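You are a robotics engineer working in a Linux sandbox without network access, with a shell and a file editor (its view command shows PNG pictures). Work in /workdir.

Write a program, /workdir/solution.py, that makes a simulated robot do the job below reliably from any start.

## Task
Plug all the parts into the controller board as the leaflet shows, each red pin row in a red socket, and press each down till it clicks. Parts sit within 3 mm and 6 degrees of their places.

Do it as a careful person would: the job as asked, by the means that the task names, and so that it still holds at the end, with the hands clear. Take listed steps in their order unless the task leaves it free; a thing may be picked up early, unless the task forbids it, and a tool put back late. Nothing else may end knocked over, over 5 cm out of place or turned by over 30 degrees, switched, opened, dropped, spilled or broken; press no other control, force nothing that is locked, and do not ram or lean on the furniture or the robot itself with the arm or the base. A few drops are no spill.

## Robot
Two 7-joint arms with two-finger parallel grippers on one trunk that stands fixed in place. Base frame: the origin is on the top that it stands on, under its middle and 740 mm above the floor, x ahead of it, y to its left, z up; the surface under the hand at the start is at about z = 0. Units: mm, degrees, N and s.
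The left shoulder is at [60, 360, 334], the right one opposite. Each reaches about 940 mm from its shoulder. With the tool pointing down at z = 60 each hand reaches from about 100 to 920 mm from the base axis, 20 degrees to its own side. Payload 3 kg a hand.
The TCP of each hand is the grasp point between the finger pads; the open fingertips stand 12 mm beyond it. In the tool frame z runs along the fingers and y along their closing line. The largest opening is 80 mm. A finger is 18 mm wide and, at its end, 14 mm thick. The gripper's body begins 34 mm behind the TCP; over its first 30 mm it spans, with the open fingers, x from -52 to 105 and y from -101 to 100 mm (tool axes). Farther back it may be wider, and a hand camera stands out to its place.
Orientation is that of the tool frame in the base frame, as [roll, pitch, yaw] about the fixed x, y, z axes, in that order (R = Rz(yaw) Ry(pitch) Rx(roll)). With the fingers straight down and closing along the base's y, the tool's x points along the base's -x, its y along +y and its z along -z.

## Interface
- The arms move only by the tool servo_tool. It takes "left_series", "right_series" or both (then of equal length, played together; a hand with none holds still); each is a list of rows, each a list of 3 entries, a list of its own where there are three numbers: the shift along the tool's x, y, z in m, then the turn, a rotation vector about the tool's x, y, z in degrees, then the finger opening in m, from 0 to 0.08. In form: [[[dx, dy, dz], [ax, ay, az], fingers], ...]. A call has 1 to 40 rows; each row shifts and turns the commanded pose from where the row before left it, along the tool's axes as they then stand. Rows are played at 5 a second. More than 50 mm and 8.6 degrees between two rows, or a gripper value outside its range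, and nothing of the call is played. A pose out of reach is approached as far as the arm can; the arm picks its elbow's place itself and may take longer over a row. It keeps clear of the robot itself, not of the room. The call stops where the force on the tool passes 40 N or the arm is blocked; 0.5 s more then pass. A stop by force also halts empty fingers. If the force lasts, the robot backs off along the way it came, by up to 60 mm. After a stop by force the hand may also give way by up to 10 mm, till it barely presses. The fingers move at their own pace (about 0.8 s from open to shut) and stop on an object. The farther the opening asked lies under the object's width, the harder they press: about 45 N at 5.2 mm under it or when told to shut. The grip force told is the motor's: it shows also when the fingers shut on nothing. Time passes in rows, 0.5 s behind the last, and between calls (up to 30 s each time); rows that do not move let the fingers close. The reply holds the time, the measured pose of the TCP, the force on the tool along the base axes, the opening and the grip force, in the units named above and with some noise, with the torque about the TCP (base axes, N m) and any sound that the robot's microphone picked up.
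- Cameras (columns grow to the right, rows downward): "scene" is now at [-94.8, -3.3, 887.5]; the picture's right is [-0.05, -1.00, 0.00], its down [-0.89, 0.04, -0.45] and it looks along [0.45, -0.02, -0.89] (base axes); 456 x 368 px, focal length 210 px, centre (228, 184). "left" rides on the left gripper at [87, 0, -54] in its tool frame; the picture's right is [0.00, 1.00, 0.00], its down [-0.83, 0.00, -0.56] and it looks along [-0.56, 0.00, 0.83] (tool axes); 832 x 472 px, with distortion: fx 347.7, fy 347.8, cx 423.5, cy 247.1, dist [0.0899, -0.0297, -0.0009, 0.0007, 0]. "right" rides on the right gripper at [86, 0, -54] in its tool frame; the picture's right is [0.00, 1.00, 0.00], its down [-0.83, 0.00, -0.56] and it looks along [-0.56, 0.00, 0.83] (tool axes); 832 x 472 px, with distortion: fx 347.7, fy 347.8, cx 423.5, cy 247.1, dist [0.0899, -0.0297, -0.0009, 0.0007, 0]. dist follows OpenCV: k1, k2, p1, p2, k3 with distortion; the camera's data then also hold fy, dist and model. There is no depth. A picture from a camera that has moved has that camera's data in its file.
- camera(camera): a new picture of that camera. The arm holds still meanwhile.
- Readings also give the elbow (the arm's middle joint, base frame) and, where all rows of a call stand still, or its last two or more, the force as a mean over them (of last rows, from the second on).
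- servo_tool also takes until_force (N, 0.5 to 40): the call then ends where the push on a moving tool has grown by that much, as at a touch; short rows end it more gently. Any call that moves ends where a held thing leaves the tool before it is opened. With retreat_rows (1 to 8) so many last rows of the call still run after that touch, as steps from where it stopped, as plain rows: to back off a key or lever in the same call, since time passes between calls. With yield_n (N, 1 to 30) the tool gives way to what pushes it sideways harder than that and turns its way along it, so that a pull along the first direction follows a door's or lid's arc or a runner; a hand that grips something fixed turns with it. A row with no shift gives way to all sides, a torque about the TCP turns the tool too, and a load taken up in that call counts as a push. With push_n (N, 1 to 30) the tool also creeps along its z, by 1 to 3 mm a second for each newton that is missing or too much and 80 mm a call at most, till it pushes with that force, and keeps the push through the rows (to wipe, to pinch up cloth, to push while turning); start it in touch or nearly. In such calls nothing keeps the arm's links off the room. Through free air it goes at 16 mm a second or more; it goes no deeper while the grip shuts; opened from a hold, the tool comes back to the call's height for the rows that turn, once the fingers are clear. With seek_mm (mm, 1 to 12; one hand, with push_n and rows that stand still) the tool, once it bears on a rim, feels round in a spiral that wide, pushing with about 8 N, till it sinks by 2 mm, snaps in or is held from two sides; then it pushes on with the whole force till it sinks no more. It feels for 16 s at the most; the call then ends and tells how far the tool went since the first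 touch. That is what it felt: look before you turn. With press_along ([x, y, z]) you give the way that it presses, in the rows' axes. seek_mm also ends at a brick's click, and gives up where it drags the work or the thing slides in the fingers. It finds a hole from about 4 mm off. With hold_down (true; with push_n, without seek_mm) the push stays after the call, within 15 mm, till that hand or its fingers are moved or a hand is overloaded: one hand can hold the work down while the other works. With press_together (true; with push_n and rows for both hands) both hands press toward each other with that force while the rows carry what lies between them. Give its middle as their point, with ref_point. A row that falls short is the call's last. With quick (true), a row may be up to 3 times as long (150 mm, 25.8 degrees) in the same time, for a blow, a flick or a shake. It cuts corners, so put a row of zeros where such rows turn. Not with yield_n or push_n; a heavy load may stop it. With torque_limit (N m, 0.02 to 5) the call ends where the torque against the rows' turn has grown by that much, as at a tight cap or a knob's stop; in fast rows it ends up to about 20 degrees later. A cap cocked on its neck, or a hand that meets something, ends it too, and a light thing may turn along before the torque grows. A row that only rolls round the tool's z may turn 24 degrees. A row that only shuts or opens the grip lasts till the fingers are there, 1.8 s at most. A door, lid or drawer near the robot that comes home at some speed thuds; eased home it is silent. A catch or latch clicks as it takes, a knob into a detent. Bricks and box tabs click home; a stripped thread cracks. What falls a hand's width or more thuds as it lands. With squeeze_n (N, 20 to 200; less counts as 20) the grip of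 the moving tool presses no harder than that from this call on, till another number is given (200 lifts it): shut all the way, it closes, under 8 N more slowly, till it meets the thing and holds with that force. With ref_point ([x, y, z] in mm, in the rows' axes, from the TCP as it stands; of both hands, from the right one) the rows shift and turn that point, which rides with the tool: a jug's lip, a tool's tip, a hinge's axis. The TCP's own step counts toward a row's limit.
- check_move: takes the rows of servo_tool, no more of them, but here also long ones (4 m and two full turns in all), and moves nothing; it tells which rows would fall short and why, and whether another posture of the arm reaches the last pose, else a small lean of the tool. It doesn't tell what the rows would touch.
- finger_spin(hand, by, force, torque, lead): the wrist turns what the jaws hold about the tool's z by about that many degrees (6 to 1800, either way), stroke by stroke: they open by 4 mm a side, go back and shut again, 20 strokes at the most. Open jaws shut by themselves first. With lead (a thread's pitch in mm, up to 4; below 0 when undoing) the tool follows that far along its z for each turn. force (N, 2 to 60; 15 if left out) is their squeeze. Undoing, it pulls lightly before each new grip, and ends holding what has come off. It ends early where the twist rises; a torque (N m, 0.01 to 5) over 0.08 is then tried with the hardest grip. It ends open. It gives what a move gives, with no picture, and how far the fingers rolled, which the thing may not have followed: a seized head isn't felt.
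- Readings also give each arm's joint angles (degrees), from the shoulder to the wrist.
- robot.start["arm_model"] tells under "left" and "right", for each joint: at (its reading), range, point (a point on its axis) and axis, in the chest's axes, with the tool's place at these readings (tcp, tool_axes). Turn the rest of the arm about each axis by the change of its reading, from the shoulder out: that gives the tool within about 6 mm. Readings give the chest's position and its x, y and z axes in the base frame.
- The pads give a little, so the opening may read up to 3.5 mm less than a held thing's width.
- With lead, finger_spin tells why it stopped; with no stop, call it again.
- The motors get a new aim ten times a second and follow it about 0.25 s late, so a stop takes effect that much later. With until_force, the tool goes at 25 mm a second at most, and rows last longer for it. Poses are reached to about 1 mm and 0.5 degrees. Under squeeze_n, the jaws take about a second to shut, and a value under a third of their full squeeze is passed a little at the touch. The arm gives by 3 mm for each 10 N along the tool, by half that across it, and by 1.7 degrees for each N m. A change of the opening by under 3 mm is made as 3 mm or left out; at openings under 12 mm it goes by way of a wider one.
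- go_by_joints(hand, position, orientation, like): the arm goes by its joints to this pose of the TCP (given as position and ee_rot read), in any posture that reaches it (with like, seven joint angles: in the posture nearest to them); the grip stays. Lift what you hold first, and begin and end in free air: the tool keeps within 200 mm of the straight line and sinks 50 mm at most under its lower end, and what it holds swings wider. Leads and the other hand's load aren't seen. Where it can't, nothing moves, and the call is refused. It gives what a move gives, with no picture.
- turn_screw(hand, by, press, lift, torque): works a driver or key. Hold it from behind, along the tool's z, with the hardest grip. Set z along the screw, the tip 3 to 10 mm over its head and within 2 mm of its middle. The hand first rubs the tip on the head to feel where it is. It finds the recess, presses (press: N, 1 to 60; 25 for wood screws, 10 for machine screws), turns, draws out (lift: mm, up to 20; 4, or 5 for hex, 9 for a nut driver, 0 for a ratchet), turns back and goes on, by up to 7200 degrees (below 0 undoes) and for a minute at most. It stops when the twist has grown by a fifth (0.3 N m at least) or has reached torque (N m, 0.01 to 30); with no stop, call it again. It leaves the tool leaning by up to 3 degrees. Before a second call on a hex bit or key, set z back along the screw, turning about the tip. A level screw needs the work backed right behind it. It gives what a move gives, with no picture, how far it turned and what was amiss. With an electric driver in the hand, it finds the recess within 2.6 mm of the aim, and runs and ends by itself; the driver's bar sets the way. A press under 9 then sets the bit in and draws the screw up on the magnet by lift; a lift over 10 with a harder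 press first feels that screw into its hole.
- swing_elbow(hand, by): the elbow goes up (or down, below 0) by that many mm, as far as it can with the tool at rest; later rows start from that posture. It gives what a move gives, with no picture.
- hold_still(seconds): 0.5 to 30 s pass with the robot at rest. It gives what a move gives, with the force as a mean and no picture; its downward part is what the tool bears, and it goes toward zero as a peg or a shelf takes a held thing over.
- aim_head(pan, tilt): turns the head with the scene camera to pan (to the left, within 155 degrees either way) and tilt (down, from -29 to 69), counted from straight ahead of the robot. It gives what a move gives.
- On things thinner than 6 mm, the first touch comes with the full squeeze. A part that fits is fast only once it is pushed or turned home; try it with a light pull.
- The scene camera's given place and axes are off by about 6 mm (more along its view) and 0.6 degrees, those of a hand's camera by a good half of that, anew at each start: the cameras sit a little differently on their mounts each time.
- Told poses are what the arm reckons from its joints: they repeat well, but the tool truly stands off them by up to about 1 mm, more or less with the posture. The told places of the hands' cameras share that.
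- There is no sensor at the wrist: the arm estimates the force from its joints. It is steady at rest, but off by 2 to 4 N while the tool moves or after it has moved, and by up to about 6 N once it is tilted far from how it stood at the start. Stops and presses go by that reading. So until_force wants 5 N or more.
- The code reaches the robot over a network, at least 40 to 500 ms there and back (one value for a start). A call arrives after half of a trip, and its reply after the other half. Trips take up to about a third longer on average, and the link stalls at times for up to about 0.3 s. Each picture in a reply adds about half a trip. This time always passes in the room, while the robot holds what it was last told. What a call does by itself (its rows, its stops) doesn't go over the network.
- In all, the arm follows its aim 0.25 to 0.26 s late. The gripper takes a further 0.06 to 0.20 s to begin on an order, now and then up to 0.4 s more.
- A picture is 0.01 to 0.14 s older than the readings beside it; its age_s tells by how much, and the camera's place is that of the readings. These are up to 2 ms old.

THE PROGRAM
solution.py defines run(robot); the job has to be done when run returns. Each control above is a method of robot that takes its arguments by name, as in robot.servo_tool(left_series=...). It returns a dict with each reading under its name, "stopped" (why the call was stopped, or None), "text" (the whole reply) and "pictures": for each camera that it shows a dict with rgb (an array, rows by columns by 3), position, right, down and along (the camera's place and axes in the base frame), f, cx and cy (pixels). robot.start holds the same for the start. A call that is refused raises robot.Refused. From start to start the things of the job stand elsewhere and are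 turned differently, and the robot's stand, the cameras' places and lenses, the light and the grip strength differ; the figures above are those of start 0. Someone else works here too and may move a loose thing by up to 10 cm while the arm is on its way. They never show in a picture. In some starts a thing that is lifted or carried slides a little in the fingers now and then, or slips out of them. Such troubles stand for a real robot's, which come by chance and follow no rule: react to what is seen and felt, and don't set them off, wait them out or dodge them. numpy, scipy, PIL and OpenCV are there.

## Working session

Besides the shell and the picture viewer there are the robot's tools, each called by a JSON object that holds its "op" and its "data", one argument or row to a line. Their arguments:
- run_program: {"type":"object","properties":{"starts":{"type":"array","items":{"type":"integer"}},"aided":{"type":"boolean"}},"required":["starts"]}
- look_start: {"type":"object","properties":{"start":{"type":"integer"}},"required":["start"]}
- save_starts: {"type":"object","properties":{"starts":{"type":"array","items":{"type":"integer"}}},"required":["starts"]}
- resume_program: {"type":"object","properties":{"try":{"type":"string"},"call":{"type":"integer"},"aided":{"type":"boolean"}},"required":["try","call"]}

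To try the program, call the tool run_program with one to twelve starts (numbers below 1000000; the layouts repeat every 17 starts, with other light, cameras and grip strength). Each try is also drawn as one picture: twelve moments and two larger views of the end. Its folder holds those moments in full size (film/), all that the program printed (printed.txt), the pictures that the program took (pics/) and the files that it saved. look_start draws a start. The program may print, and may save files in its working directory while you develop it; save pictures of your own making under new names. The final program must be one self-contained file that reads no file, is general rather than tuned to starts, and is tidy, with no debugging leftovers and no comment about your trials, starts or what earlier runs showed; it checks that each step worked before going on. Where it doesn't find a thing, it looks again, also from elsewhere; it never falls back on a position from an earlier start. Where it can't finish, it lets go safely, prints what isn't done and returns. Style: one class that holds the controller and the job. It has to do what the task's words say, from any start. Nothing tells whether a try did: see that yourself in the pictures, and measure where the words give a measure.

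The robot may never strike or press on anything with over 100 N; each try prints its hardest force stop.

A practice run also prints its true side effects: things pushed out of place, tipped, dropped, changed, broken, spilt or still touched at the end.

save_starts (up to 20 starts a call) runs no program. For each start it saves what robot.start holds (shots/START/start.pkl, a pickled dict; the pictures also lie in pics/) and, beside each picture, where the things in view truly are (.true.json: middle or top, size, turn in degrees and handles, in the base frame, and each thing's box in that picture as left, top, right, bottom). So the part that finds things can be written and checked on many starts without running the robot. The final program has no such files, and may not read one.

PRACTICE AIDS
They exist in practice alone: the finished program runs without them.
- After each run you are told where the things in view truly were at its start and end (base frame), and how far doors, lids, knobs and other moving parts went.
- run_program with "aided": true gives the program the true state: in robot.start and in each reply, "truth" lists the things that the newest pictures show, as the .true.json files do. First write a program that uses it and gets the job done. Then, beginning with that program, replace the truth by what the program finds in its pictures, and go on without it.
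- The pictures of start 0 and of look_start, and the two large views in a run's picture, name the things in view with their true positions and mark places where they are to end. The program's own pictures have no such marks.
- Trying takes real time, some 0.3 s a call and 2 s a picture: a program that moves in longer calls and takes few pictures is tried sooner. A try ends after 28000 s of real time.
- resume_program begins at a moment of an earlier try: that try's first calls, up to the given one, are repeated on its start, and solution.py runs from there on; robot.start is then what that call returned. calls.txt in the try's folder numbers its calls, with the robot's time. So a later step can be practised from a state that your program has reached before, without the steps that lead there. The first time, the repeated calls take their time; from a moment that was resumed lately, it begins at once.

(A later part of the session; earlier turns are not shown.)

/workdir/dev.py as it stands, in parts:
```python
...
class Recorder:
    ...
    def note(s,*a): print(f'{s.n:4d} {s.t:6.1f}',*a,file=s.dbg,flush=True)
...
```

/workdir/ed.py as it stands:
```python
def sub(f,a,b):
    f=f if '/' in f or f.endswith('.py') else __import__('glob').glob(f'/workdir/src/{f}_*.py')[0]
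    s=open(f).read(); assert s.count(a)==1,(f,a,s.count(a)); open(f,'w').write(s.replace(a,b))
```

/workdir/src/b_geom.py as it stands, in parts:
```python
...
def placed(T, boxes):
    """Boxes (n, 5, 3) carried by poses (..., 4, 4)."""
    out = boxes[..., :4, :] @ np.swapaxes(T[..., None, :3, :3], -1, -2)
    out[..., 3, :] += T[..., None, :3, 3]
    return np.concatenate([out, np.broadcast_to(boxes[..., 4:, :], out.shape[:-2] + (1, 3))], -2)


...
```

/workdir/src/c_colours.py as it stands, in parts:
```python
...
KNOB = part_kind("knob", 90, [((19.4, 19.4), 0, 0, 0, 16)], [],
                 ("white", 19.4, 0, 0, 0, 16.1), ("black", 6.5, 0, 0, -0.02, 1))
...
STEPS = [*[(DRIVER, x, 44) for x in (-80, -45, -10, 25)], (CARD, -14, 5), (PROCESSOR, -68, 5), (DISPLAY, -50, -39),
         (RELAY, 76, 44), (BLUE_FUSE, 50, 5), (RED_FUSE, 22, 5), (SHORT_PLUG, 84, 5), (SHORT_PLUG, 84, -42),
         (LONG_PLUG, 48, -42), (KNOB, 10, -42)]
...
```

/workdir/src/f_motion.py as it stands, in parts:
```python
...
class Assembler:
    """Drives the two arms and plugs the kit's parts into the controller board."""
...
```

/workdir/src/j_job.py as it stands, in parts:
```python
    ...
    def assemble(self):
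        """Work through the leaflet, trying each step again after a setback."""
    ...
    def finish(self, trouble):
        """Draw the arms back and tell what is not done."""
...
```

```bash
cd /workdir && cat dev.py e6.py rp.py m2.py build.py ed.py
```

```text
# dev wrapper appended to the build: records the replies, traces methods, saves snapshots
import pickle, time, traceback, copy, os
class Recorder:
    def __init__(s,robot):
        s.robot=robot; s.start=robot.start; s.Refused=robot.Refused; s.n=0; s.out=open('calls.pkl','wb'); s.dbg=open('dbg.txt','w'); s.t=0
        s.put('start',{},robot.start)
    def put(s,name,kw,r):
        if isinstance(r,dict):
            r=dict(r); r['pictures']={c:{k:v for k,v in p.items() if k!='rgb'} for c,p in r.get('pictures',{}).items()}; s.t=r.get('time',s.t)
        pickle.dump((name,kw,r),s.out); s.out.flush()
    def __getattr__(s,name):
        def call(**kw):
            s.n+=1
            try: r=getattr(s.robot,name)(**kw)
            except s.Refused as e: s.put(name,kw,str(e)); s.note('REFUSED',name,str(e)[:200]); raise
            s.put(name,kw,r); t=r.get('text','')
            if r.get('stopped') or 'heard' in t: s.note('  !',name,str(r.get('stopped')).split(': ',1)[-1][:60],t[t.find('heard'):][:30] if 'heard' in t else '')
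            return r
        return call
    def note(s,*a): print(f'{s.n:4d} {s.t:6.1f}',*a,file=s.dbg,flush=True)
def brief(v):
    if isinstance(v,np.ndarray):
        if v.shape==(4,4): return '<%s z%s y%.0f>'%(np.round(v[:3,3],1).tolist(),np.round(v[:3,2],2).tolist(),np.degrees(np.arctan2(v[1,0],v[0,0])))
        return str(np.round(v,1).tolist()) if v.size<8 else 'arr%s'%(v.shape,)
    if isinstance(v,Record):
        d=vars(v)
        if 'kind' in d: return d['kind'].name
        if 'name' in d: return d['name']
        if 'image' in d: return 'view'
        return '{'+' '.join(f'{k}={brief(x)}' for k,x in d.items() if k not in('patches','boxes','coming','touch','level'))+'}'
    if isinstance(v,(list,tuple)): return '['+' '.join(brief(x) for x in v[:6])+']'
    if isinstance(v,(float,np.floating)): return f'{v:.2f}'
    return str(v)
QUIET={'tool','joints','width','load','room','stand','postures','rest_posture','ground','lying','scenery','around','glide','settle','swing','look','route','force','fingers','travel','socket','where','look_at','clearance','reachable','seats','loose','move_board','steer','steady_look','stances','obstacles','seat_cost','seat_stances','missing','top_view','patches_at','open_steps','back_off','close_views','survey','sight_pads','note_clutter','find_leaflet','sight_board','meeting'}
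def desc(g): return f"[{'xyz'[np.abs(g.tool[:3,1]).argmax()]}{g.width:.0f}/{g.opening:.0f} a{angle(g.tool[:3,2],-UP):.0f} tip{np.round(carry(g.tool,(0,0,TIP)),0).astype(int).tolist()} sk{apart(g.tool,g.coming)[1]:.0f} c{g.cost:.1f}]"
def off(s,h):
    p=s.held[h]; T=s.tool(h)@(p.grip if p else shift(z=TIP)); d=[(inverse(s.seats(x)[0])@T)[:3,3] for x in STEPS]; return min(d,key=np.linalg.norm)
def traced(name,f):
    def g(s,*a,**k):
        R=s.robot; t=time.process_time(); R.depth=R.__dict__.get('depth',0)+1
        if name in SNAP and not s.robot.__dict__.get('nosnap') and R.__dict__.get('snap',True):
            pickle.dump((R.n,name,{k_:v for k_,v in vars(s).items() if k_ not in('robot','lens','views')},{h:s.lens[h].light for h in HANDS},a,k),open(f'snap_{R.n:04d}.pkl','wb'))
        if name=='press': p0=off(s,a[0])
        try: r=f(s,*a,**k)
        except Setback as e: R.note(' '*R.depth+name,'SETBACK',e); raise
        finally: R.depth-=1
        if name=='measure':
            d=inverse(a[2])@r.pose; R.note(' '*R.depth+'measure',len(a[1]),'d',np.round(a[2][:3,:3]@d[:3,3],1).tolist(),'%.1f deg e%.1f sh%.2f m%.1f sp%.1f seen%.2f lead%.0f'%(apart(d,np.eye(4))[1],r.edges,r.share,r.mean,r.spill,r.seen,r.lead))
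        elif name=='sight_socket': R.note(' '*R.depth+'board',brief(s.board),'%.2f'%np.degrees(np.arctan2(s.board[1,0],s.board[0,0])))
        elif name in('choose_grip','choose_meeting') and r:
            g=r[1] if name=='choose_grip' else r[0]; R.note(' '*R.depth+name,brief(a[0]),r[0] if name=='choose_grip' else '',desc(g),f'({time.process_time()-t:.0f})')
        elif name=='inspect': R.note(' '*R.depth+name,brief(a[0]),brief(a[0].pose),'lead%.0f'%a[0].lead,r,f'({time.process_time()-t:.0f})')
        elif name=='grasp': R.note(' '*R.depth+name,a[0],'w',s.width(a[0]),s.reading[a[0]+'_grasp_force'],'F',s.reading[a[0]+'_force'],'short',np.round((inverse(s.tool(a[0]))@a[3])[:3,3],1).tolist())
        elif name=='reach': R.note(' '*R.depth+name,brief(a[2]) if len(a)>2 else '','dz %.1f'%(r-a[1])[2,3] if r is not None else 'FAIL '+str(np.round((inverse(a[1])@s.tool(a[0]))[:3,3],1)))
        elif name=='press': R.note(' '*R.depth+name,a[1],k,r,'from',np.round(p0,1).tolist(),'to',np.round(off(s,a[0]),1).tolist())
        elif name not in QUIET|{'examine','line_up','let_go','pick_up','locate','secure','plug_in','pull_free'} or (name in('travel','look_at') and not r): R.note(' '*R.depth+name,*[brief(x) for x in a],'->',brief(r),f'({time.process_time()-t:.1f})')
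        return r
    return g
SNAP={'fit'}
for _n,_f in list(vars(Assembler).items()):
    if callable(_f) and not _n.startswith('_') and _n not in QUIET-{'travel','look_at'}: setattr(Assembler,_n,traced(_n,_f))
def run(robot):
    R=Recorder(robot); s=Assembler(R)
    try: s.finish(s.assemble())
    except Exception: traceback.print_exc(file=R.dbg); R.dbg.flush(); print(traceback.format_exc()[-600:])
    print(round(s.reading['time']),s.clicks,round(time.process_time()))
# replay helpers: load(src) gives the solution's namespace; Replay feeds recorded replies
import pickle,glob,sys,os,numpy as np,cv2
cv2.setNumThreads(1)
def calls(run):
    f=open(run+'/calls.pkl','rb'); out=[]
    while True:
        try: out.append(pickle.load(f))
        except Exception: return out
_files={}
def picfile(run,n,c):
    if n==0: return f'{run}/pics/000_{c}.png'
    if run not in _files:
        F=sorted([f for f in glob.glob(run+'/pics/*.png') if not os.path.basename(f).startswith('000')],key=lambda f:int(os.path.basename(f).split('_')[0]))
        N=[k for k,x in enumerate(calls(run)) if x[0]=='camera']; _files[run]=dict(zip(N,F[-len(N):]))
    return _files[run][n]
def with_rgb(run,n,r):
    r=dict(r); r['pictures']={c:{**p,'rgb':cv2.imread(picfile(run,n,c))[...,::-1].copy()} for c,p in r.get('pictures',{}).items()}
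    return r
class Replay:
    class Refused(Exception): pass
    class Done(Exception): pass
    def __init__(s,run,n=0,stop=10**9):
        s.run=os.path.abspath(run); s.C=calls(run); s.n=n; s.stop=stop; s.start=with_rgb(s.run,0,s.C[0][2])
    def __getattr__(s,name):
        def call(**kw):
            s.n+=1
            if s.n>=min(len(s.C),s.stop+1): raise s.Done()
            nm,k,r=s.C[s.n]
            if nm!=name: raise s.Done(f'diverged at {s.n}: {nm} vs {name}')
            if isinstance(r,str): raise s.Refused(r)
            return with_rgb(s.run,s.n,r)
        return call
def mont(ims,n):
    ims=list(ims)
    while len(ims)%n: ims.append(ims[0]*0)
    return np.vstack([np.hstack(ims[i:i+n]) for i in range(0,len(ims),n)])
def source(): return ''.join(open(p).read()+'\n\n' for p in sorted(glob.glob('/workdir/src/[a-y]_*.py')))
def view_at(s,R,n):
    "the view of picture call n for assembler s"
    k=n
    while 'left_position' not in R.C[k][2]: k-=1
    s.reading=R.C[k][2]; R.n=n-1; s.robot=R
    return s.look(R.C[n][1]['camera'])
def show(v,shape,T,around,size=200,edges=True,border=3):
    g=sys.modules['__main__'].__dict__; cut,corners,placed,draw=(g[k] for k in('cut','corners','placed','draw'))
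    p=cut(v,corners(placed(T,shape.boxes)),border,around,fine=4)
    if p is None: return np.zeros((size,size,3),np.uint8)
    d,f=draw(p,placed(T,shape.boxes)); lab=np.where((f>=0)&(d<p.hidden),shape.group[f//3]*3+f%3+1,0).astype(np.float32)
    n=max(p.image.shape[:2]); z=size/n; im=cv2.resize(p.image,None,fx=z,fy=z,interpolation=cv2.INTER_CUBIC); lab=cv2.resize(lab,im.shape[1::-1],interpolation=cv2.INTER_NEAREST)
    e=(np.diff(lab,axis=0)[:,1:]!=0)|(np.diff(lab,axis=1)[1:]!=0); w=im[:-1,:-1]
    if edges: w[e]=w[e]*.5+np.array([0,.5,.5])
    out=np.zeros((size,size,3),np.float32); out[:im.shape[0],:im.shape[1]]=im[::-1,::-1][:size,:size]
    return (np.clip(out,0,1)**.75*255).astype(np.uint8)[...,::-1].copy()
def cached(S):
    g=sys.modules['__main__'].__dict__; D=pickle.load(open(f'/workdir/cache/{S}.pkl','rb')); R=Replay('/workdir/'+D['run']); s=g['Assembler'](R); vars(s).update(D['state'])
    for h in s.lens: s.lens[h].light=D['light'][h]
    for v in D['views']: v.image=v.image.astype(np.float32)/255; v.lens=s.lens[v.hand]
    return s,D['views'],D['truth']
# full job in the mock, on the stock poses of a cached layout
import sys,os,time
from rp import *
exec(source()); exec(open('dev.py').read()); exec(open('e6.py').read()); exec(open('mock.py').read())
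S=int(sys.argv[1]); s,V,truth=cached(S); P=pickle.load(open(f'cache/{S}_parts.pkl','rb')); KN={k.name:k for k in KINDS}
D=pickle.load(open(f'cache/{S}.pkl','rb')); st=Replay(D['run']).start; s.board=s.mat=upright(shift(z=-s.mat[2,3])@s.mat)
m=Mock(st,s.mat,s.leaflet,[(KN[n],grounded(KN[n],T,s.ground())) for n,T in P['parts']],seed=S)
os.makedirs(f'mock/{S}',exist_ok=True); os.chdir(f'mock/{S}'); os.system('rm -f snap_*'); run(m); print(S,m.log)
import sys
parts=sys.argv[1:]
src=''
for p in parts:
    t=open(p).read().rstrip('\n'); src=(src[:-1] if t.startswith('    ') else src)+t+'\n\n\n'
open('solution.py','w').write(src.rstrip('\n')+'\n')
compile(src,'solution.py','exec')
def sub(f,a,b):
    f=f if '/' in f or f.endswith('.py') else __import__('glob').glob(f'/workdir/src/{f}_*.py')[0]
    s=open(f).read(); assert s.count(a)==1,(f,a,s.count(a)); open(f,'w').write(s.replace(a,b))
```

```bash
cd /workdir && cat mock.py | head -120; grep -n "knob" -A6 mock/18/dbg.txt | tail -50 | cut -c1-220
```

```text
# kinematic stand-in for the robot, with pictures drawn from the box models; exec'd after the solution source
import pickle
class Mock:
    class Refused(Exception): pass
    def __init__(s,start,mat,leaflet,parts,seed=0,err=1.0):
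        s.rnd=np.random.default_rng(seed); s.mat=mat; s.board=mat@twist([*s.rnd.normal(0,.5,2),0,0,0,s.rnd.normal(0,.004)]); s.leaflet=leaflet
        s.parts=[Record(kind=k,pose=T,by={},seated=False,foam=T[2,2]>.98 and T[2,3]>17) for k,T in parts]; s.base=start; s.time=0; s.log=[]
        s.arm={h:read_arm(start,h) for h in HANDS}; s.q={h:np.array(start[h+'_joint angles'],float) for h in HANDS}
        s.T={h:arm_shape(s.arm[h],s.q[h][None])[0][0] for h in HANDS}; s.w={h:80. for h in HANDS}; s.ask=dict(s.w)
        s.lens={h:read_lens(start['pictures'][h]) for h in HANDS}
        s.mount={h:inverse(pose(Rotation.from_euler('xyz',start[h+'_ee_rot'],degrees=True).as_matrix(),start[h+'_position']))@told_pose(start['pictures'][h]) for h in HANDS}
        s.err={h:twist(s.rnd.normal(0,1,6)*np.repeat([2,.004],3)*err) for h in HANDS}; s.off={h:shift(*s.rnd.normal(0,.5,3)*err) for h in HANDS}
        s.start={**start,**s.reply(),'pictures':{h:s.picture(h,False) for h in HANDS}}
    def true(s,h): return s.off[h]@s.T[h]
    def reply(s,stopped=None,text=''):
        r=dict(stopped=stopped,text=text,time=s.time,pictures={})
        for h in HANDS:
            r.update({h+'_position':s.T[h][:3,3].round(1).tolist(),h+'_ee_rot':Rotation.from_matrix(s.T[h][:3,:3]).as_euler('xyz',degrees=True).round(2).tolist(),h+'_force':[0,0,0],h+'_width':s.w[h],h+'_joint angles':s.q[h].round(1).tolist(),h+'_grasp_force':0})
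        return r
    def picture(s,h,real=True):
        p=dict(s.base['pictures'][h]); C=s.T[h]@s.mount[h]; p.update(position=C[:3,3],right=C[:3,0],down=C[:3,1],along=C[:3,2])
        if not real: return p
        W=[(np.eye(4),TABLE),(s.mat,TRAY),(s.board,BOARD),(s.leaflet,LEAFLET),(s.mat,shape_of(('yellow',(150,100),472,180,0,50)))]+[(x.pose,x.kind.shape) for x in s.parts]
        for g in HANDS: W+=[(s.true(g),finger_pads(s.w[g])),(s.true(g),shaped(hand_boxes(s.w[g])[2:(6 if g==h else None)],COLOUR['white']))]
        W=joined(*W); v=Record(lens=s.lens[h],pose=s.true(h)@s.mount[h]@s.err[h],image=np.zeros((472,832,3),np.float32),robot=NOTHING)
        pt=patch_of(v,np.zeros(2,int),v.lens.size,1,NOTHING,2); d,f=draw(pt,W.boxes)
        shade=(0.7+0.3*np.abs(W.boxes[:,:3,2])).ravel(); col=np.repeat(PAINTS[W.colour],3,0)*shade[:,None]
        im=np.vstack([col,[.5,.5,.5]]).astype(np.float32)[f]; im=blur(cv2.resize(im,(832,472),interpolation=cv2.INTER_AREA),.7)
        p['rgb']=(np.clip(im+s.rnd.normal(0,.008,im.shape),0,1)*255).astype(np.uint8); return p
    def camera(s,camera):
        s.time+=.35; s.last=s.picture(camera); return dict(stopped=None,text='',time=s.time,pictures={camera:s.last})
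    def place(s,h,T):
        s.T[h]=T
        for p in s.parts:
            if h in p.by and len(p.by)==1: p.pose=s.true(h)@p.by[h]; p.foam=p.foam and p.pose[2,3]<FOAM+p.kind.pins+1
    def hole(s,p):
        best=(99,None)
        for k,x,y in STEPS:
            if k is p.kind:
                for S in s.board@shift(x,y,SEAT)@HALF_TURNS[:2]:
                    d=inverse(S)@p.pose; e=np.abs((carry(d,grid((-6,6),(-6,6),[-k.pins]))-grid((-6,6),(-6,6),[0]))[:,:2]).max() if k is not KNOB else np.hypot(*d[:2,3])
                    if e<best[0] and d[2,2]>.99: best=(e,S)
        return best
    def contact(s,h):
        B=placed(s.true(h),hand_boxes(s.w[h])); G=np.vstack([TABLE.boxes,placed(s.mat,TRAY.boxes),placed(s.leaflet,LEAFLET.boxes)]); BH=placed(s.board,BOARD_HULL)
        o=OTHER[h]; O=placed(s.true(o),hand_boxes(s.w[o])); others=[placed(p.pose,p.kind.hull) for p in s.parts if h not in p.by]
        for name,X in (('ground',G),('board',BH),('other hand',O),('part',np.vstack(others))):
            if box_gaps(B,X,1).min()<-.15: return name
        for p in s.parts:
            if h in p.by and len(p.by)==1:
                H=placed(p.pose,p.kind.hull); e,S=s.hole(p)
                if e<.7:
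                    if (inverse(S)@p.pose)[2,3]<(6 if p.kind is KNOB else p.kind.pins-2.5): return 'in socket'
                elif box_gaps(H,BH,1).min()<-.15: return 'held on board'
                if box_gaps(H[:p.kind.solid] if p.foam else H,G,1).min()<-1.5: return 'held on ground'
                if box_gaps(H,np.vstack([O]+others),1).min()<-.5: return 'held on other'
    def grip(s,h,w):
        if abs(w-s.ask[h])<.01: return
        s.ask[h]=w; s.time+=.8; mine=[p for p in s.parts if h in p.by]
        if w>s.w[h]:
            s.w[h]=w
            for p in mine:
                del p.by[h]
                for g in p.by: p.by[g]=inverse(s.true(g))@p.pose
                if not p.by and s.hole(p)[0]>.7:
                    fall=box_gaps(placed(p.pose,p.kind.hull),np.vstack([TABLE.boxes,placed(s.mat,TRAY.boxes),placed(s.board,BOARD_HULL)]),300).min(); p.pose=shift(z=-max(fall,0))@p.pose
                    if fall>3: s.log.append(('DROP',p.kind.name,round(fall),s.time))
            return
        if mine: return
        for p in s.parts:
            L=inverse(s.true(h))@p.pose
            if np.linalg.norm(L[:3,3])>70: continue
            for it in range(2):
                o=grid(np.arange(-8.75,9,.5),[0],np.arange(-5.25,12,.5)); H=placed(L,p.kind.hull)
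                a=first_hit(o+[0,-s.w[h]/2-.5,0],np.array([0,1.,0]),H)[0]; b=first_hit(o+[0,s.w[h]/2+.5,0],np.array([0,-1.,0]),H)[0]
                if not np.isfinite(a.min()) or a.min()>s.w[h] or b.min()>s.w[h] or min(a.min(),b.min())<-1: break
                c=o[np.isfinite(a)].mean(0); lo,hi=a.min()-s.w[h]/2-.5,s.w[h]/2+.5-b.min()
                if it==0:
                    ax=L[:3,:3].T[np.abs(L[1,:3]).argmax()] if p.kind is not KNOB else unit(np.array([0,1.,0])-L[:3,2]*L[1,2]); ax=ax*np.sign(ax[1]); L=shift(*c)@twist([0,0,0,*np.cross(ax,[0,1,0])])@shift(*-c)@L
                elif hi-lo>w:
                    p.by[h]=shift(y=-(lo+hi)/2)@L; s.w[h]=hi-lo-1; p.seated=False
                    if len(p.by)==1: p.pose=s.true(h)@p.by[h]
                    return
        s.w[h]=w
    def servo_tool(s,left_series=None,right_series=None,until_force=None,push_n=None,seek_mm=None,**kw):
        h='left' if left_series else 'right'; rows=left_series or right_series; assert len(rows)<=40; s.time+=.8; stop=None; text=''
        for d,a,w in rows:
            assert np.linalg.norm(d)<=.05 and np.linalg.norm(a)<=8.6 and 0<=w<=.08
            s.time+=max(.2,np.linalg.norm(d)*40 if until_force else 0); n=int(np.linalg.norm(d)*1000/(.5 if until_force else 8))+1; T0=s.T[h]
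            if np.any(d) or np.any(a):
                was=s.contact(h)
                for k in range(1,n+1):
                    s.place(h,T0@twist(np.r_[np.multiply(d,1000),np.radians(a)]*k/n)); c=s.contact(h)
                    if c and c!=was: stop='force: '+c; break
                path=follow(s.arm[h],s.q[h],s.T[h])
                if path is None: s.place(h,T0); s.log.append(('short',s.time)); break
                s.q[h]=path[-1]
                if stop:
                    if not until_force: s.log.append(('HIT',h,stop,s.time))
                    break
            s.grip(h,w*1000)
        if push_n:
            s.time+=3; mine=[p for p in s.parts if h in p.by]
            for p in mine or [p for p in s.parts if np.linalg.norm(p.pose[:2,3]-s.T[h][:2,3])<25]:
                e,S=s.hole(p)
                if e<.7+(seek_mm or 0) and not p.seated:
                    if p.kind is KNOB: S=pose(upright(p.pose)[:3,:3],S[:3,3])
                    if mine: s.place(h,pose(s.T[h][:3,:3],s.T[h][:3,3]+S[:3,3]-p.pose[:3,3])); p.by[h]=inverse(s.true(h))@S
                    p.pose=S; p.seated=True; text='heard: snap'; s.log.append(('snap',p.kind.name,round(e,1),int(apart(S,s.board)[1]),round(s.time)))
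        return s.reply(stop,text)
    def go_by_joints(s,hand,position,orientation,like):
        q0=s.q[hand]; q=np.array(like); s.time+=np.abs(q-q0).max()/45+1; n=int(np.abs(q-q0).max()/3)+2; was=s.contact(hand)
        for k in np.linspace(0,1,n)[1:]:
            s.q[hand]=q0+k*(q-q0); s.place(hand,arm_shape(s.arm[hand],s.q[hand][None])[0][0]); c=s.contact(hand)
            if c and c!=was: s.log.append(('HIT swing',hand,c,s.time)); return s.reply('force: '+c)
        return s.reply()
    def hold_still(s,seconds): s.time+=seconds; return s.reply()
482- 635  970.9   fit SETBACK the fingers do not get hold of it
483- 635  970.9  empty_hands -> None (0.0)
484: 640  978.3    inspect knob -> True (2.3)
485: 640  978.3   locate knob -> knob (2.3)
486: 640  978.3    choose_grip knob [knob 10 -42] -> [left {tool=<[-0.2, 0.0, 17.2] z[0.0, 0.0, -1.0] y180> width=19.40 opening=31.48 rough=0.00 wobble=0.03 cost=0.51} [51.2, 24.5, 17.8, 128.0, -15.0, 29.2, -10.0]] (1.5)
487: 645  985.9    measure knob [view] <[245.0, -151.9, 19.3] z[-0.0, 0.0, 1.0] y-91> [[1.50 1.50 0.60] 1.50] -> {pose=<[244.5, -152.2, 19.3] z[-0.0, -0.0, 1.0] y-90> score=1236.65 mean=2.96 seen=0.99 spill=0.00 lead=0.0
488- 648  991.1    reach left <[244.5, -152.0, 36.5] z[0.0, -0.0, -1.0] y90> None -> <[244.5, -152.0, 36.5] z[0.0, -0.0, -1.0] y90> (0.1)
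489- 651  997.3     grasp SETBACK the fingers do not get hold of it
490- 651  997.3    pick_up SETBACK the fingers do not get hold of it
491- 651  997.3   fit SETBACK the fingers do not get hold of it
492- 651  997.3  empty_hands -> None (0.0)
493- 657 1007.2   find_kit [view view] -> True (3.3)
--
498: 683 1041.0    inspect knob -> True (1.9)
499: 683 1041.0   locate knob -> knob (1.9)
500: 683 1041.0    choose_grip knob [knob 10 -42] -> [left {tool=<[-0.5, 0.0, 17.4] z[-0.01, 0.0, -1.0] y180> width=19.40 opening=29.82 rough=0.00 wobble=0.04 cost=0.54} [52.8, 24.5, 16.4, 127.4, -14.0, 30.4, -10.0]] (1.
501: 688 1048.7    measure knob [view] <[244.8, -151.9, 19.2] z[-0.0, -0.0, 1.0] y-90> [[1.50 1.50 0.60] 1.50] -> {pose=<[244.5, -152.3, 19.2] z[-0.0, -0.0, 1.0] y-90> score=1238.01 mean=2.97 seen=1.01 spill=0.00 lead=0.
502- 691 1053.9    reach left <[244.5, -151.8, 36.6] z[0.0, 0.01, -1.0] y90> None -> <[244.5, -151.8, 36.6] z[0.0, 0.01, -1.0] y90> (0.1)
503- 694 1060.1     grasp SETBACK the fingers do not get hold of it
504- 694 1060.1    pick_up SETBACK the fingers do not get hold of it
505- 694 1060.1   fit SETBACK the fingers do not get hold of it
506- 694 1060.1  empty_hands -> None (0.0)
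507: 699 1067.6    inspect knob -> True (2.1)
508: 699 1067.6   locate knob -> knob (2.1)
509: 699 1067.6    choose_grip knob [knob 10 -42] -> [left {tool=<[-0.2, 0.0, 17.8] z[-0.01, 0.0, -1.0] y180> width=19.40 opening=29.55 rough=0.00 wobble=0.04 cost=0.53} [55.8, 24.0, 13.5, 127.8, -11.5, 29.5, -10.0]] (1.
510: 704 1075.1    measure knob [view] <[244.7, -151.9, 19.2] z[-0.0, -0.0, 1.0] y-88> [[1.50 1.50 0.60] 1.50] -> {pose=<[244.4, -152.3, 19.2] z[0.0, -0.0, 1.0] y-88> score=1241.16 mean=2.97 seen=1.01 spill=0.00 lead=0.0
511- 707 1080.3    reach left <[244.4, -152.1, 37.0] z[-0.0, 0.01, -1.0] y92> None -> <[244.4, -152.1, 37.0] z[-0.0, 0.01, -1.0] y92> (0.1)
512- 710 1086.5     grasp SETBACK the fingers do not get hold of it
513- 710 1086.5    pick_up SETBACK the fingers do not get hold of it
514- 710 1086.5   fit SETBACK the fingers do not get hold of it
515- 710 1086.5  empty_hands -> None (0.0)
516: 715 1093.9    inspect knob -> True (2.3)
517: 715 1093.9   locate knob -> knob (2.3)
518: 715 1093.9    choose_grip knob [knob 10 -42] -> [left {tool=<[-0.1, 0.0, 17.1] z[-0.01, 0.0, -1.0] y0> width=19.40 opening=31.41 rough=0.00 wobble=0.03 cost=0.51} [44.8, 25.8, 24.0, 127.3, -20.6, 30.8, -185.0]] (1.6
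519: 721 1105.0    measure knob [view] <[244.7, -151.9, 19.2] z[-0.0, 0.0, 1.0] y-90> [[1.50 1.50 0.60] 1.50] -> {pose=<[244.4, -152.0, 19.2] z[-0.0, -0.0, 1.0] y-89> score=1243.71 mean=2.97 seen=1.01 spill=0.00 lead=0.0
520- 724 1110.2    reach left <[244.4, -151.9, 36.3] z[0.0, 0.01, -1.0] y-89> None -> <[244.4, -151.9, 36.3] z[0.0, 0.01, -1.0] y-89> (0.1)
521- 727 1116.6     grasp SETBACK the fingers do not get hold of it
522- 727 1116.6    pick_up SETBACK the fingers do not get hold of it
523- 727 1116.6   fit SETBACK the fingers do not get hold of it
524- 727 1116.6  empty_hands -> None (0.0)
525: 733 1125.1    inspect knob -> True (2.4)
526: 733 1125.1   locate knob -> knob (2.4)
527: 733 1125.1    choose_grip knob [knob 10 -42] -> [left {tool=<[-0.4, 0.0, 17.1] z[-0.01, 0.0, -1.0] y0> width=19.40 opening=29.65 rough=0.00 wobble=0.03 cost=0.53} [47.3, 25.3, 21.6, 127.5, -18.4, 30.4, -185.0]] (1.5
528: 738 1133.1    measure knob [view] <[244.7, -151.9, 19.2] z[-0.0, -0.0, 1.0] y-88> [[1.50 1.50 0.60] 1.50] -> {pose=<[244.4, -152.0, 19.2] z[-0.0, -0.0, 1.0] y-88> score=1247.74 mean=2.98 seen=1.01 spill=0.00 lead=0.
529- 741 1138.3    reach left <[244.3, -151.7, 36.2] z[0.0, 0.01, -1.0] y-88> None -> <[244.3, -151.7, 36.2] z[0.0, 0.01, -1.0] y-88> (0.1)
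530- 744 1144.7     grasp SETBACK the fingers do not get hold of it
531- 744 1144.7    pick_up SETBACK the fingers do not get hold of it
532- 744 1144.7   fit SETBACK the fingers do not get hold of it
533- 744 1144.7  empty_hands -> None (0.0)
534- 744 1144.7 assemble -> the fingers do not get hold of it (345.6)
```

```bash
cd /workdir && export OMP_NUM_THREADS=1 OPENBLAS_NUM_THREADS=1 && cat > /tmp/e.py <<'EOF'
from ed import sub
sub('mock.py',"H=placed(L,p.kind.hull)\n","H=placed(L,p.kind.shape.boxes if p.kind is KNOB else p.kind.hull)\n")
EOF
PYTHONPATH=. python3 /tmp/e.py
cat > e6.py <<'EOF'
LIMIT,GIVEUP=1300,3
class Dev(Assembler):
    count=None
    def fit(s,step):
        if s.reading['time']>LIMIT: raise TimeoutError('dev limit')
        s.robot.note('FIT',STEPS.index(step),step[0].name)
        s.robot.count[step]=s.robot.count.get(step,0)+1
        return Assembler.fit(s,step)
    def open_steps(s): return [x for x in Assembler.open_steps(s) if s.robot.count.get(x,0)<GIVEUP]
def run(robot):
    R=Recorder(robot); R.count={}; s=Dev(R)
    try: s.finish(s.assemble())
    except Exception: traceback.print_exc(file=R.dbg); R.dbg.flush(); print(traceback.format_exc()[-200:])
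    print(round(s.reading['time']),s.clicks,round(time.process_time()),[STEPS.index(x) for x in Assembler.open_steps(s)],list(R.count.values()))
EOF
sed -i 's/^LIMIT,GIVEUP=1300,3/LIMIT,GIVEUP=260,3/' e6.py; timeout 400 python3 m2.py 18; sed -i 's/^LIMIT,GIVEUP=260,3/LIMIT,GIVEUP=1300,3/' e6.py; cut -c1-200 mock/18/dbg.txt | head -70
```

```text
ceback (most recent call last):
  File "<string>", line 12, in run
  File "<string>", line 44, in g
  File "<string>", line 1960, in assemble
  File "<string>", line 5, in fit
TimeoutError: dev limit

300 4 143 [4, 5, 6, 7, 8, 9, 10, 11, 12, 13] [1, 1, 1, 1]
18 [('snap', 'stepper driver', np.float64(0.1), 0, 103), ('snap', 'stepper driver', np.float64(0.1), 0, 148), ('snap', 'stepper driver', np.float64(0.2), 0, 222), ('snap', 'stepper driver', np.float64(0.2), 0, 295)]
   6    6.4   find_kit [view view] -> True (4.5)
  13   15.8   calibrate left -> [view view view] (6.8)
  24   30.7   calibrate right -> [view view view] (6.5)
  28   35.5  get_bearings 0 -> [view view view view view view] (24.6)
  28   35.5  take_stock [view view view view view view] -> None (59.9)
  28   35.5 FIT 0 stepper driver
  32   41.0    inspect stepper driver <[409.9, 182.7, 18.9] z[0.91, -0.33, -0.25] y-22> lead557 True (2)
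  32   41.0    choose_grip stepper driver left [y20/30 a104 tip[1, 0, -3] sk0 c1.5] (4)
  36   45.6    measure 1 d [-0.0, -0.0, -0.0] 0.0 deg e69.4 sh0.92 m2.6 sp0.1 seen0.97 lead1189
  39   51.2   ! servo_tool ground 
  40   52.2    reach 1.00 dz -1.1
  41   54.0    grasp left w 19.400000055472212 0 F [0, 0, 0] short [-0.0, -0.0, -0.0]
  45   59.2    measure 1 d [0.2, -0.1, 0.9] 0.5 deg e66.4 sh0.91 m1.8 sp0.3 seen1.13 lead1767
  45   59.2    choose_meeting left  [x9/21 a1 tip[0, 1, 12] sk0 c0.7] (2)
  52   69.3     measure 2 d [-0.0, 0.3, 0.0] 0.5 deg e54.6 sh0.85 m0.5 sp0.4 seen1.02 lead2149
  52   69.3    measure 1 d [0.2, 0.1, -0.0] 0.0 deg e39.9 sh0.83 m0.5 sp0.3 seen0.91 lead2460
  55   74.5    reach  dz 0.0
  56   76.3    grasp right w 8.200000362588963 0 F [0, 0, 0] short [0.0, 0.1, 0.0]
  61   82.6     measure 2 d [-0.1, -0.2, -0.1] 0.7 deg e53.3 sh0.86 m0.7 sp0.3 seen0.96 lead2484
  61   82.6   hand_over left [stepper driver -80 44] -> right (4.7)
  67   91.5      measure 1 d [-0.1, -0.0, -0.0] 0.5 deg e43.9 sh0.86 m2.1 sp0.2 seen1.04 lead2712
  67   91.5     board <[332.3, 40.4, 0.4] z[0.0, 0.0, 1.0] y-90> -89.65
  70   95.2      measure 1 d [0.0, 0.0, 0.0] 0.3 deg e40.4 sh0.80 m1.9 sp0.2 seen1.04 lead2877
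  70   95.2     board <[332.4, 40.4, 0.4] z[-0.0, 0.0, 1.0] y-90> -89.63
  72   97.6   ! servo_tool in socket 
  73  103.0   ! servo_tool None heard: snap
  73  103.0    press 20 {} True from [-0.0, 0.0, 3.5] to [0.1, 0.1, 0.1]
  77  109.0      measure 1 d [-0.1, 0.0, 0.2] 0.3 deg e43.3 sh0.78 m1.9 sp0.0 seen0.99 lead313
  77  109.0     sits stepper driver [view] -> True (0.3)
  77  109.0  fit [stepper driver -80 44] -> None (16.0)
  77  109.0 FIT 1 stepper driver
  82  116.9    inspect stepper driver <[411.4, 240.3, 19.4] z[-0.0, -0.01, 1.0] y-90> lead426 True (2)
  82  116.9    choose_grip stepper driver left [x9/19 a0 tip[0, -1, 9] sk0 c0.7] (1)
  86  121.6    measure 1 d [-0.0, 0.1, 0.0] 0.3 deg e53.6 sh0.93 m2.6 sp0.0 seen1.01 lead869
  89  126.8    reach None dz 0.0
  90  128.6    grasp left w 8.200000034180203 0 F [0, 0, 0] short [-0.0, -0.0, 0.1]
  94  133.7    measure 1 d [-0.1, -0.0, 0.1] 0.3 deg e40.9 sh0.86 m1.6 sp0.3 seen0.92 lead991
  97  136.5      measure 1 d [-0.0, 0.0, 0.1] 0.1 deg e40.3 sh0.88 m2.0 sp0.3 seen0.92 lead1116
  97  136.5     board <[331.8, 40.3, 0.3] z[0.0, 0.0, 1.0] y-90> -89.81
 100  140.3      measure 1 d [0.0, -0.0, -0.0] 0.2 deg e41.5 sh0.86 m1.4 sp0.3 seen0.92 lead1204
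 100  140.3     board <[331.9, 40.3, 0.3] z[-0.0, 0.0, 1.0] y-90> -89.80
 102  142.7   ! servo_tool in socket 
 103  148.1   ! servo_tool None heard: snap
 103  148.1    press 20 {} True from [0.0, -0.0, 3.5] to [0.0, -0.2, 0.1]
 107  153.8      measure 1 d [-0.2, 0.1, 0.3] 0.5 deg e41.7 sh0.71 m1.8 sp0.0 seen1.01 lead358
 107  153.8     sits stepper driver [view] -> True (0.2)
 107  153.8  fit [stepper driver -45 44] -> None (8.1)
 107  153.8 FIT 2 stepper driver
 111  158.1    inspect stepper driver <[243.8, 356.7, 10.1] z[0.34, -0.87, 0.36] y87> lead347 True (2)
 111  158.1    choose_grip stepper driver left [y20/34 a89 tip[0, 0, -3] sk1 c1.0] (4)
 115  165.3    measure 1 d [-0.0, 0.1, -0.1] 0.2 deg e61.7 sh0.90 m2.4 sp0.0 seen0.97 lead1033
 118  170.9   ! servo_tool ground 
 119  171.9    reach 0.94 dz -1.1
 120  173.7    grasp left w 19.400003514609814 0 F [0, 0, 0] short [-0.0, 0.0, -0.0]
 124  178.9    measure 1 d [0.1, 0.1, 1.0] 0.1 deg e85.2 sh0.88 m2.0 sp0.3 seen1.11 lead1699
 124  178.9    choose_meeting left  [x9/19 a0 tip[0, 1, 11] sk0 c0.7] (2)
 131  189.2     measure 2 d [0.0, 0.0, 0.0] 0.5 deg e53.0 sh0.84 m0.5 sp0.3 seen1.00 lead2136
 131  189.2    measure 1 d [0.2, 0.2, -0.1] 0.0 deg e40.2 sh0.86 m0.7 sp0.3 seen0.88 lead2487
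 134  194.4    reach  dz 0.0
 135  196.2    grasp right w 8.200000074138888 0 F [0, 0, 0] short [0.0, 0.0, -0.1]
 140  202.7     measure 2 d [-0.1, -0.1, -0.1] 0.6 deg e50.2 sh0.82 m1.2 sp0.2 seen0.90 lead2476
 140  202.7   hand_over left [stepper driver -10 44] -> right (5.5)
 145  210.6      measure 1 d [-0.1, 0.0, 0.1] 0.5 deg e42.8 sh0.86 m2.0 sp0.2 seen1.03 lead2685
 145  210.6     board <[332.0, 40.3, 0.3] z[0.0, 0.0, 1.0] y-90> -89.65
 148  214.3      measure 1 d [-0.1, 0.1, 0.0] 0.2 deg e39.9 sh0.81 m1.5 sp0.2 seen1.02 lead2836
 148  214.3     board <[332.1, 40.4, 0.3] z[-0.0, 0.0, 1.0] y-90> -89.64
 150  216.9   ! servo_tool in socket 
 151  222.3   ! servo_tool None heard: snap
 151  222.3    press 20 {} True from [-0.0, -0.1, 3.1] to [-0.1, 0.1, -0.0]
 155  228.3      measure 1 d [-0.2, 0.0, 0.5] 0.6 deg e39.5 sh0.72 m1.7 sp0.0 seen1.00 lead320
```

```bash
cd /workdir && sed -i "s/elif name not in QUIET|{'examine',/elif name not in QUIET|{'fit','examine',/" dev.py && python3 build.py src/[a-y]_*.py dev.py e6.py
```

```text
(no output)
```

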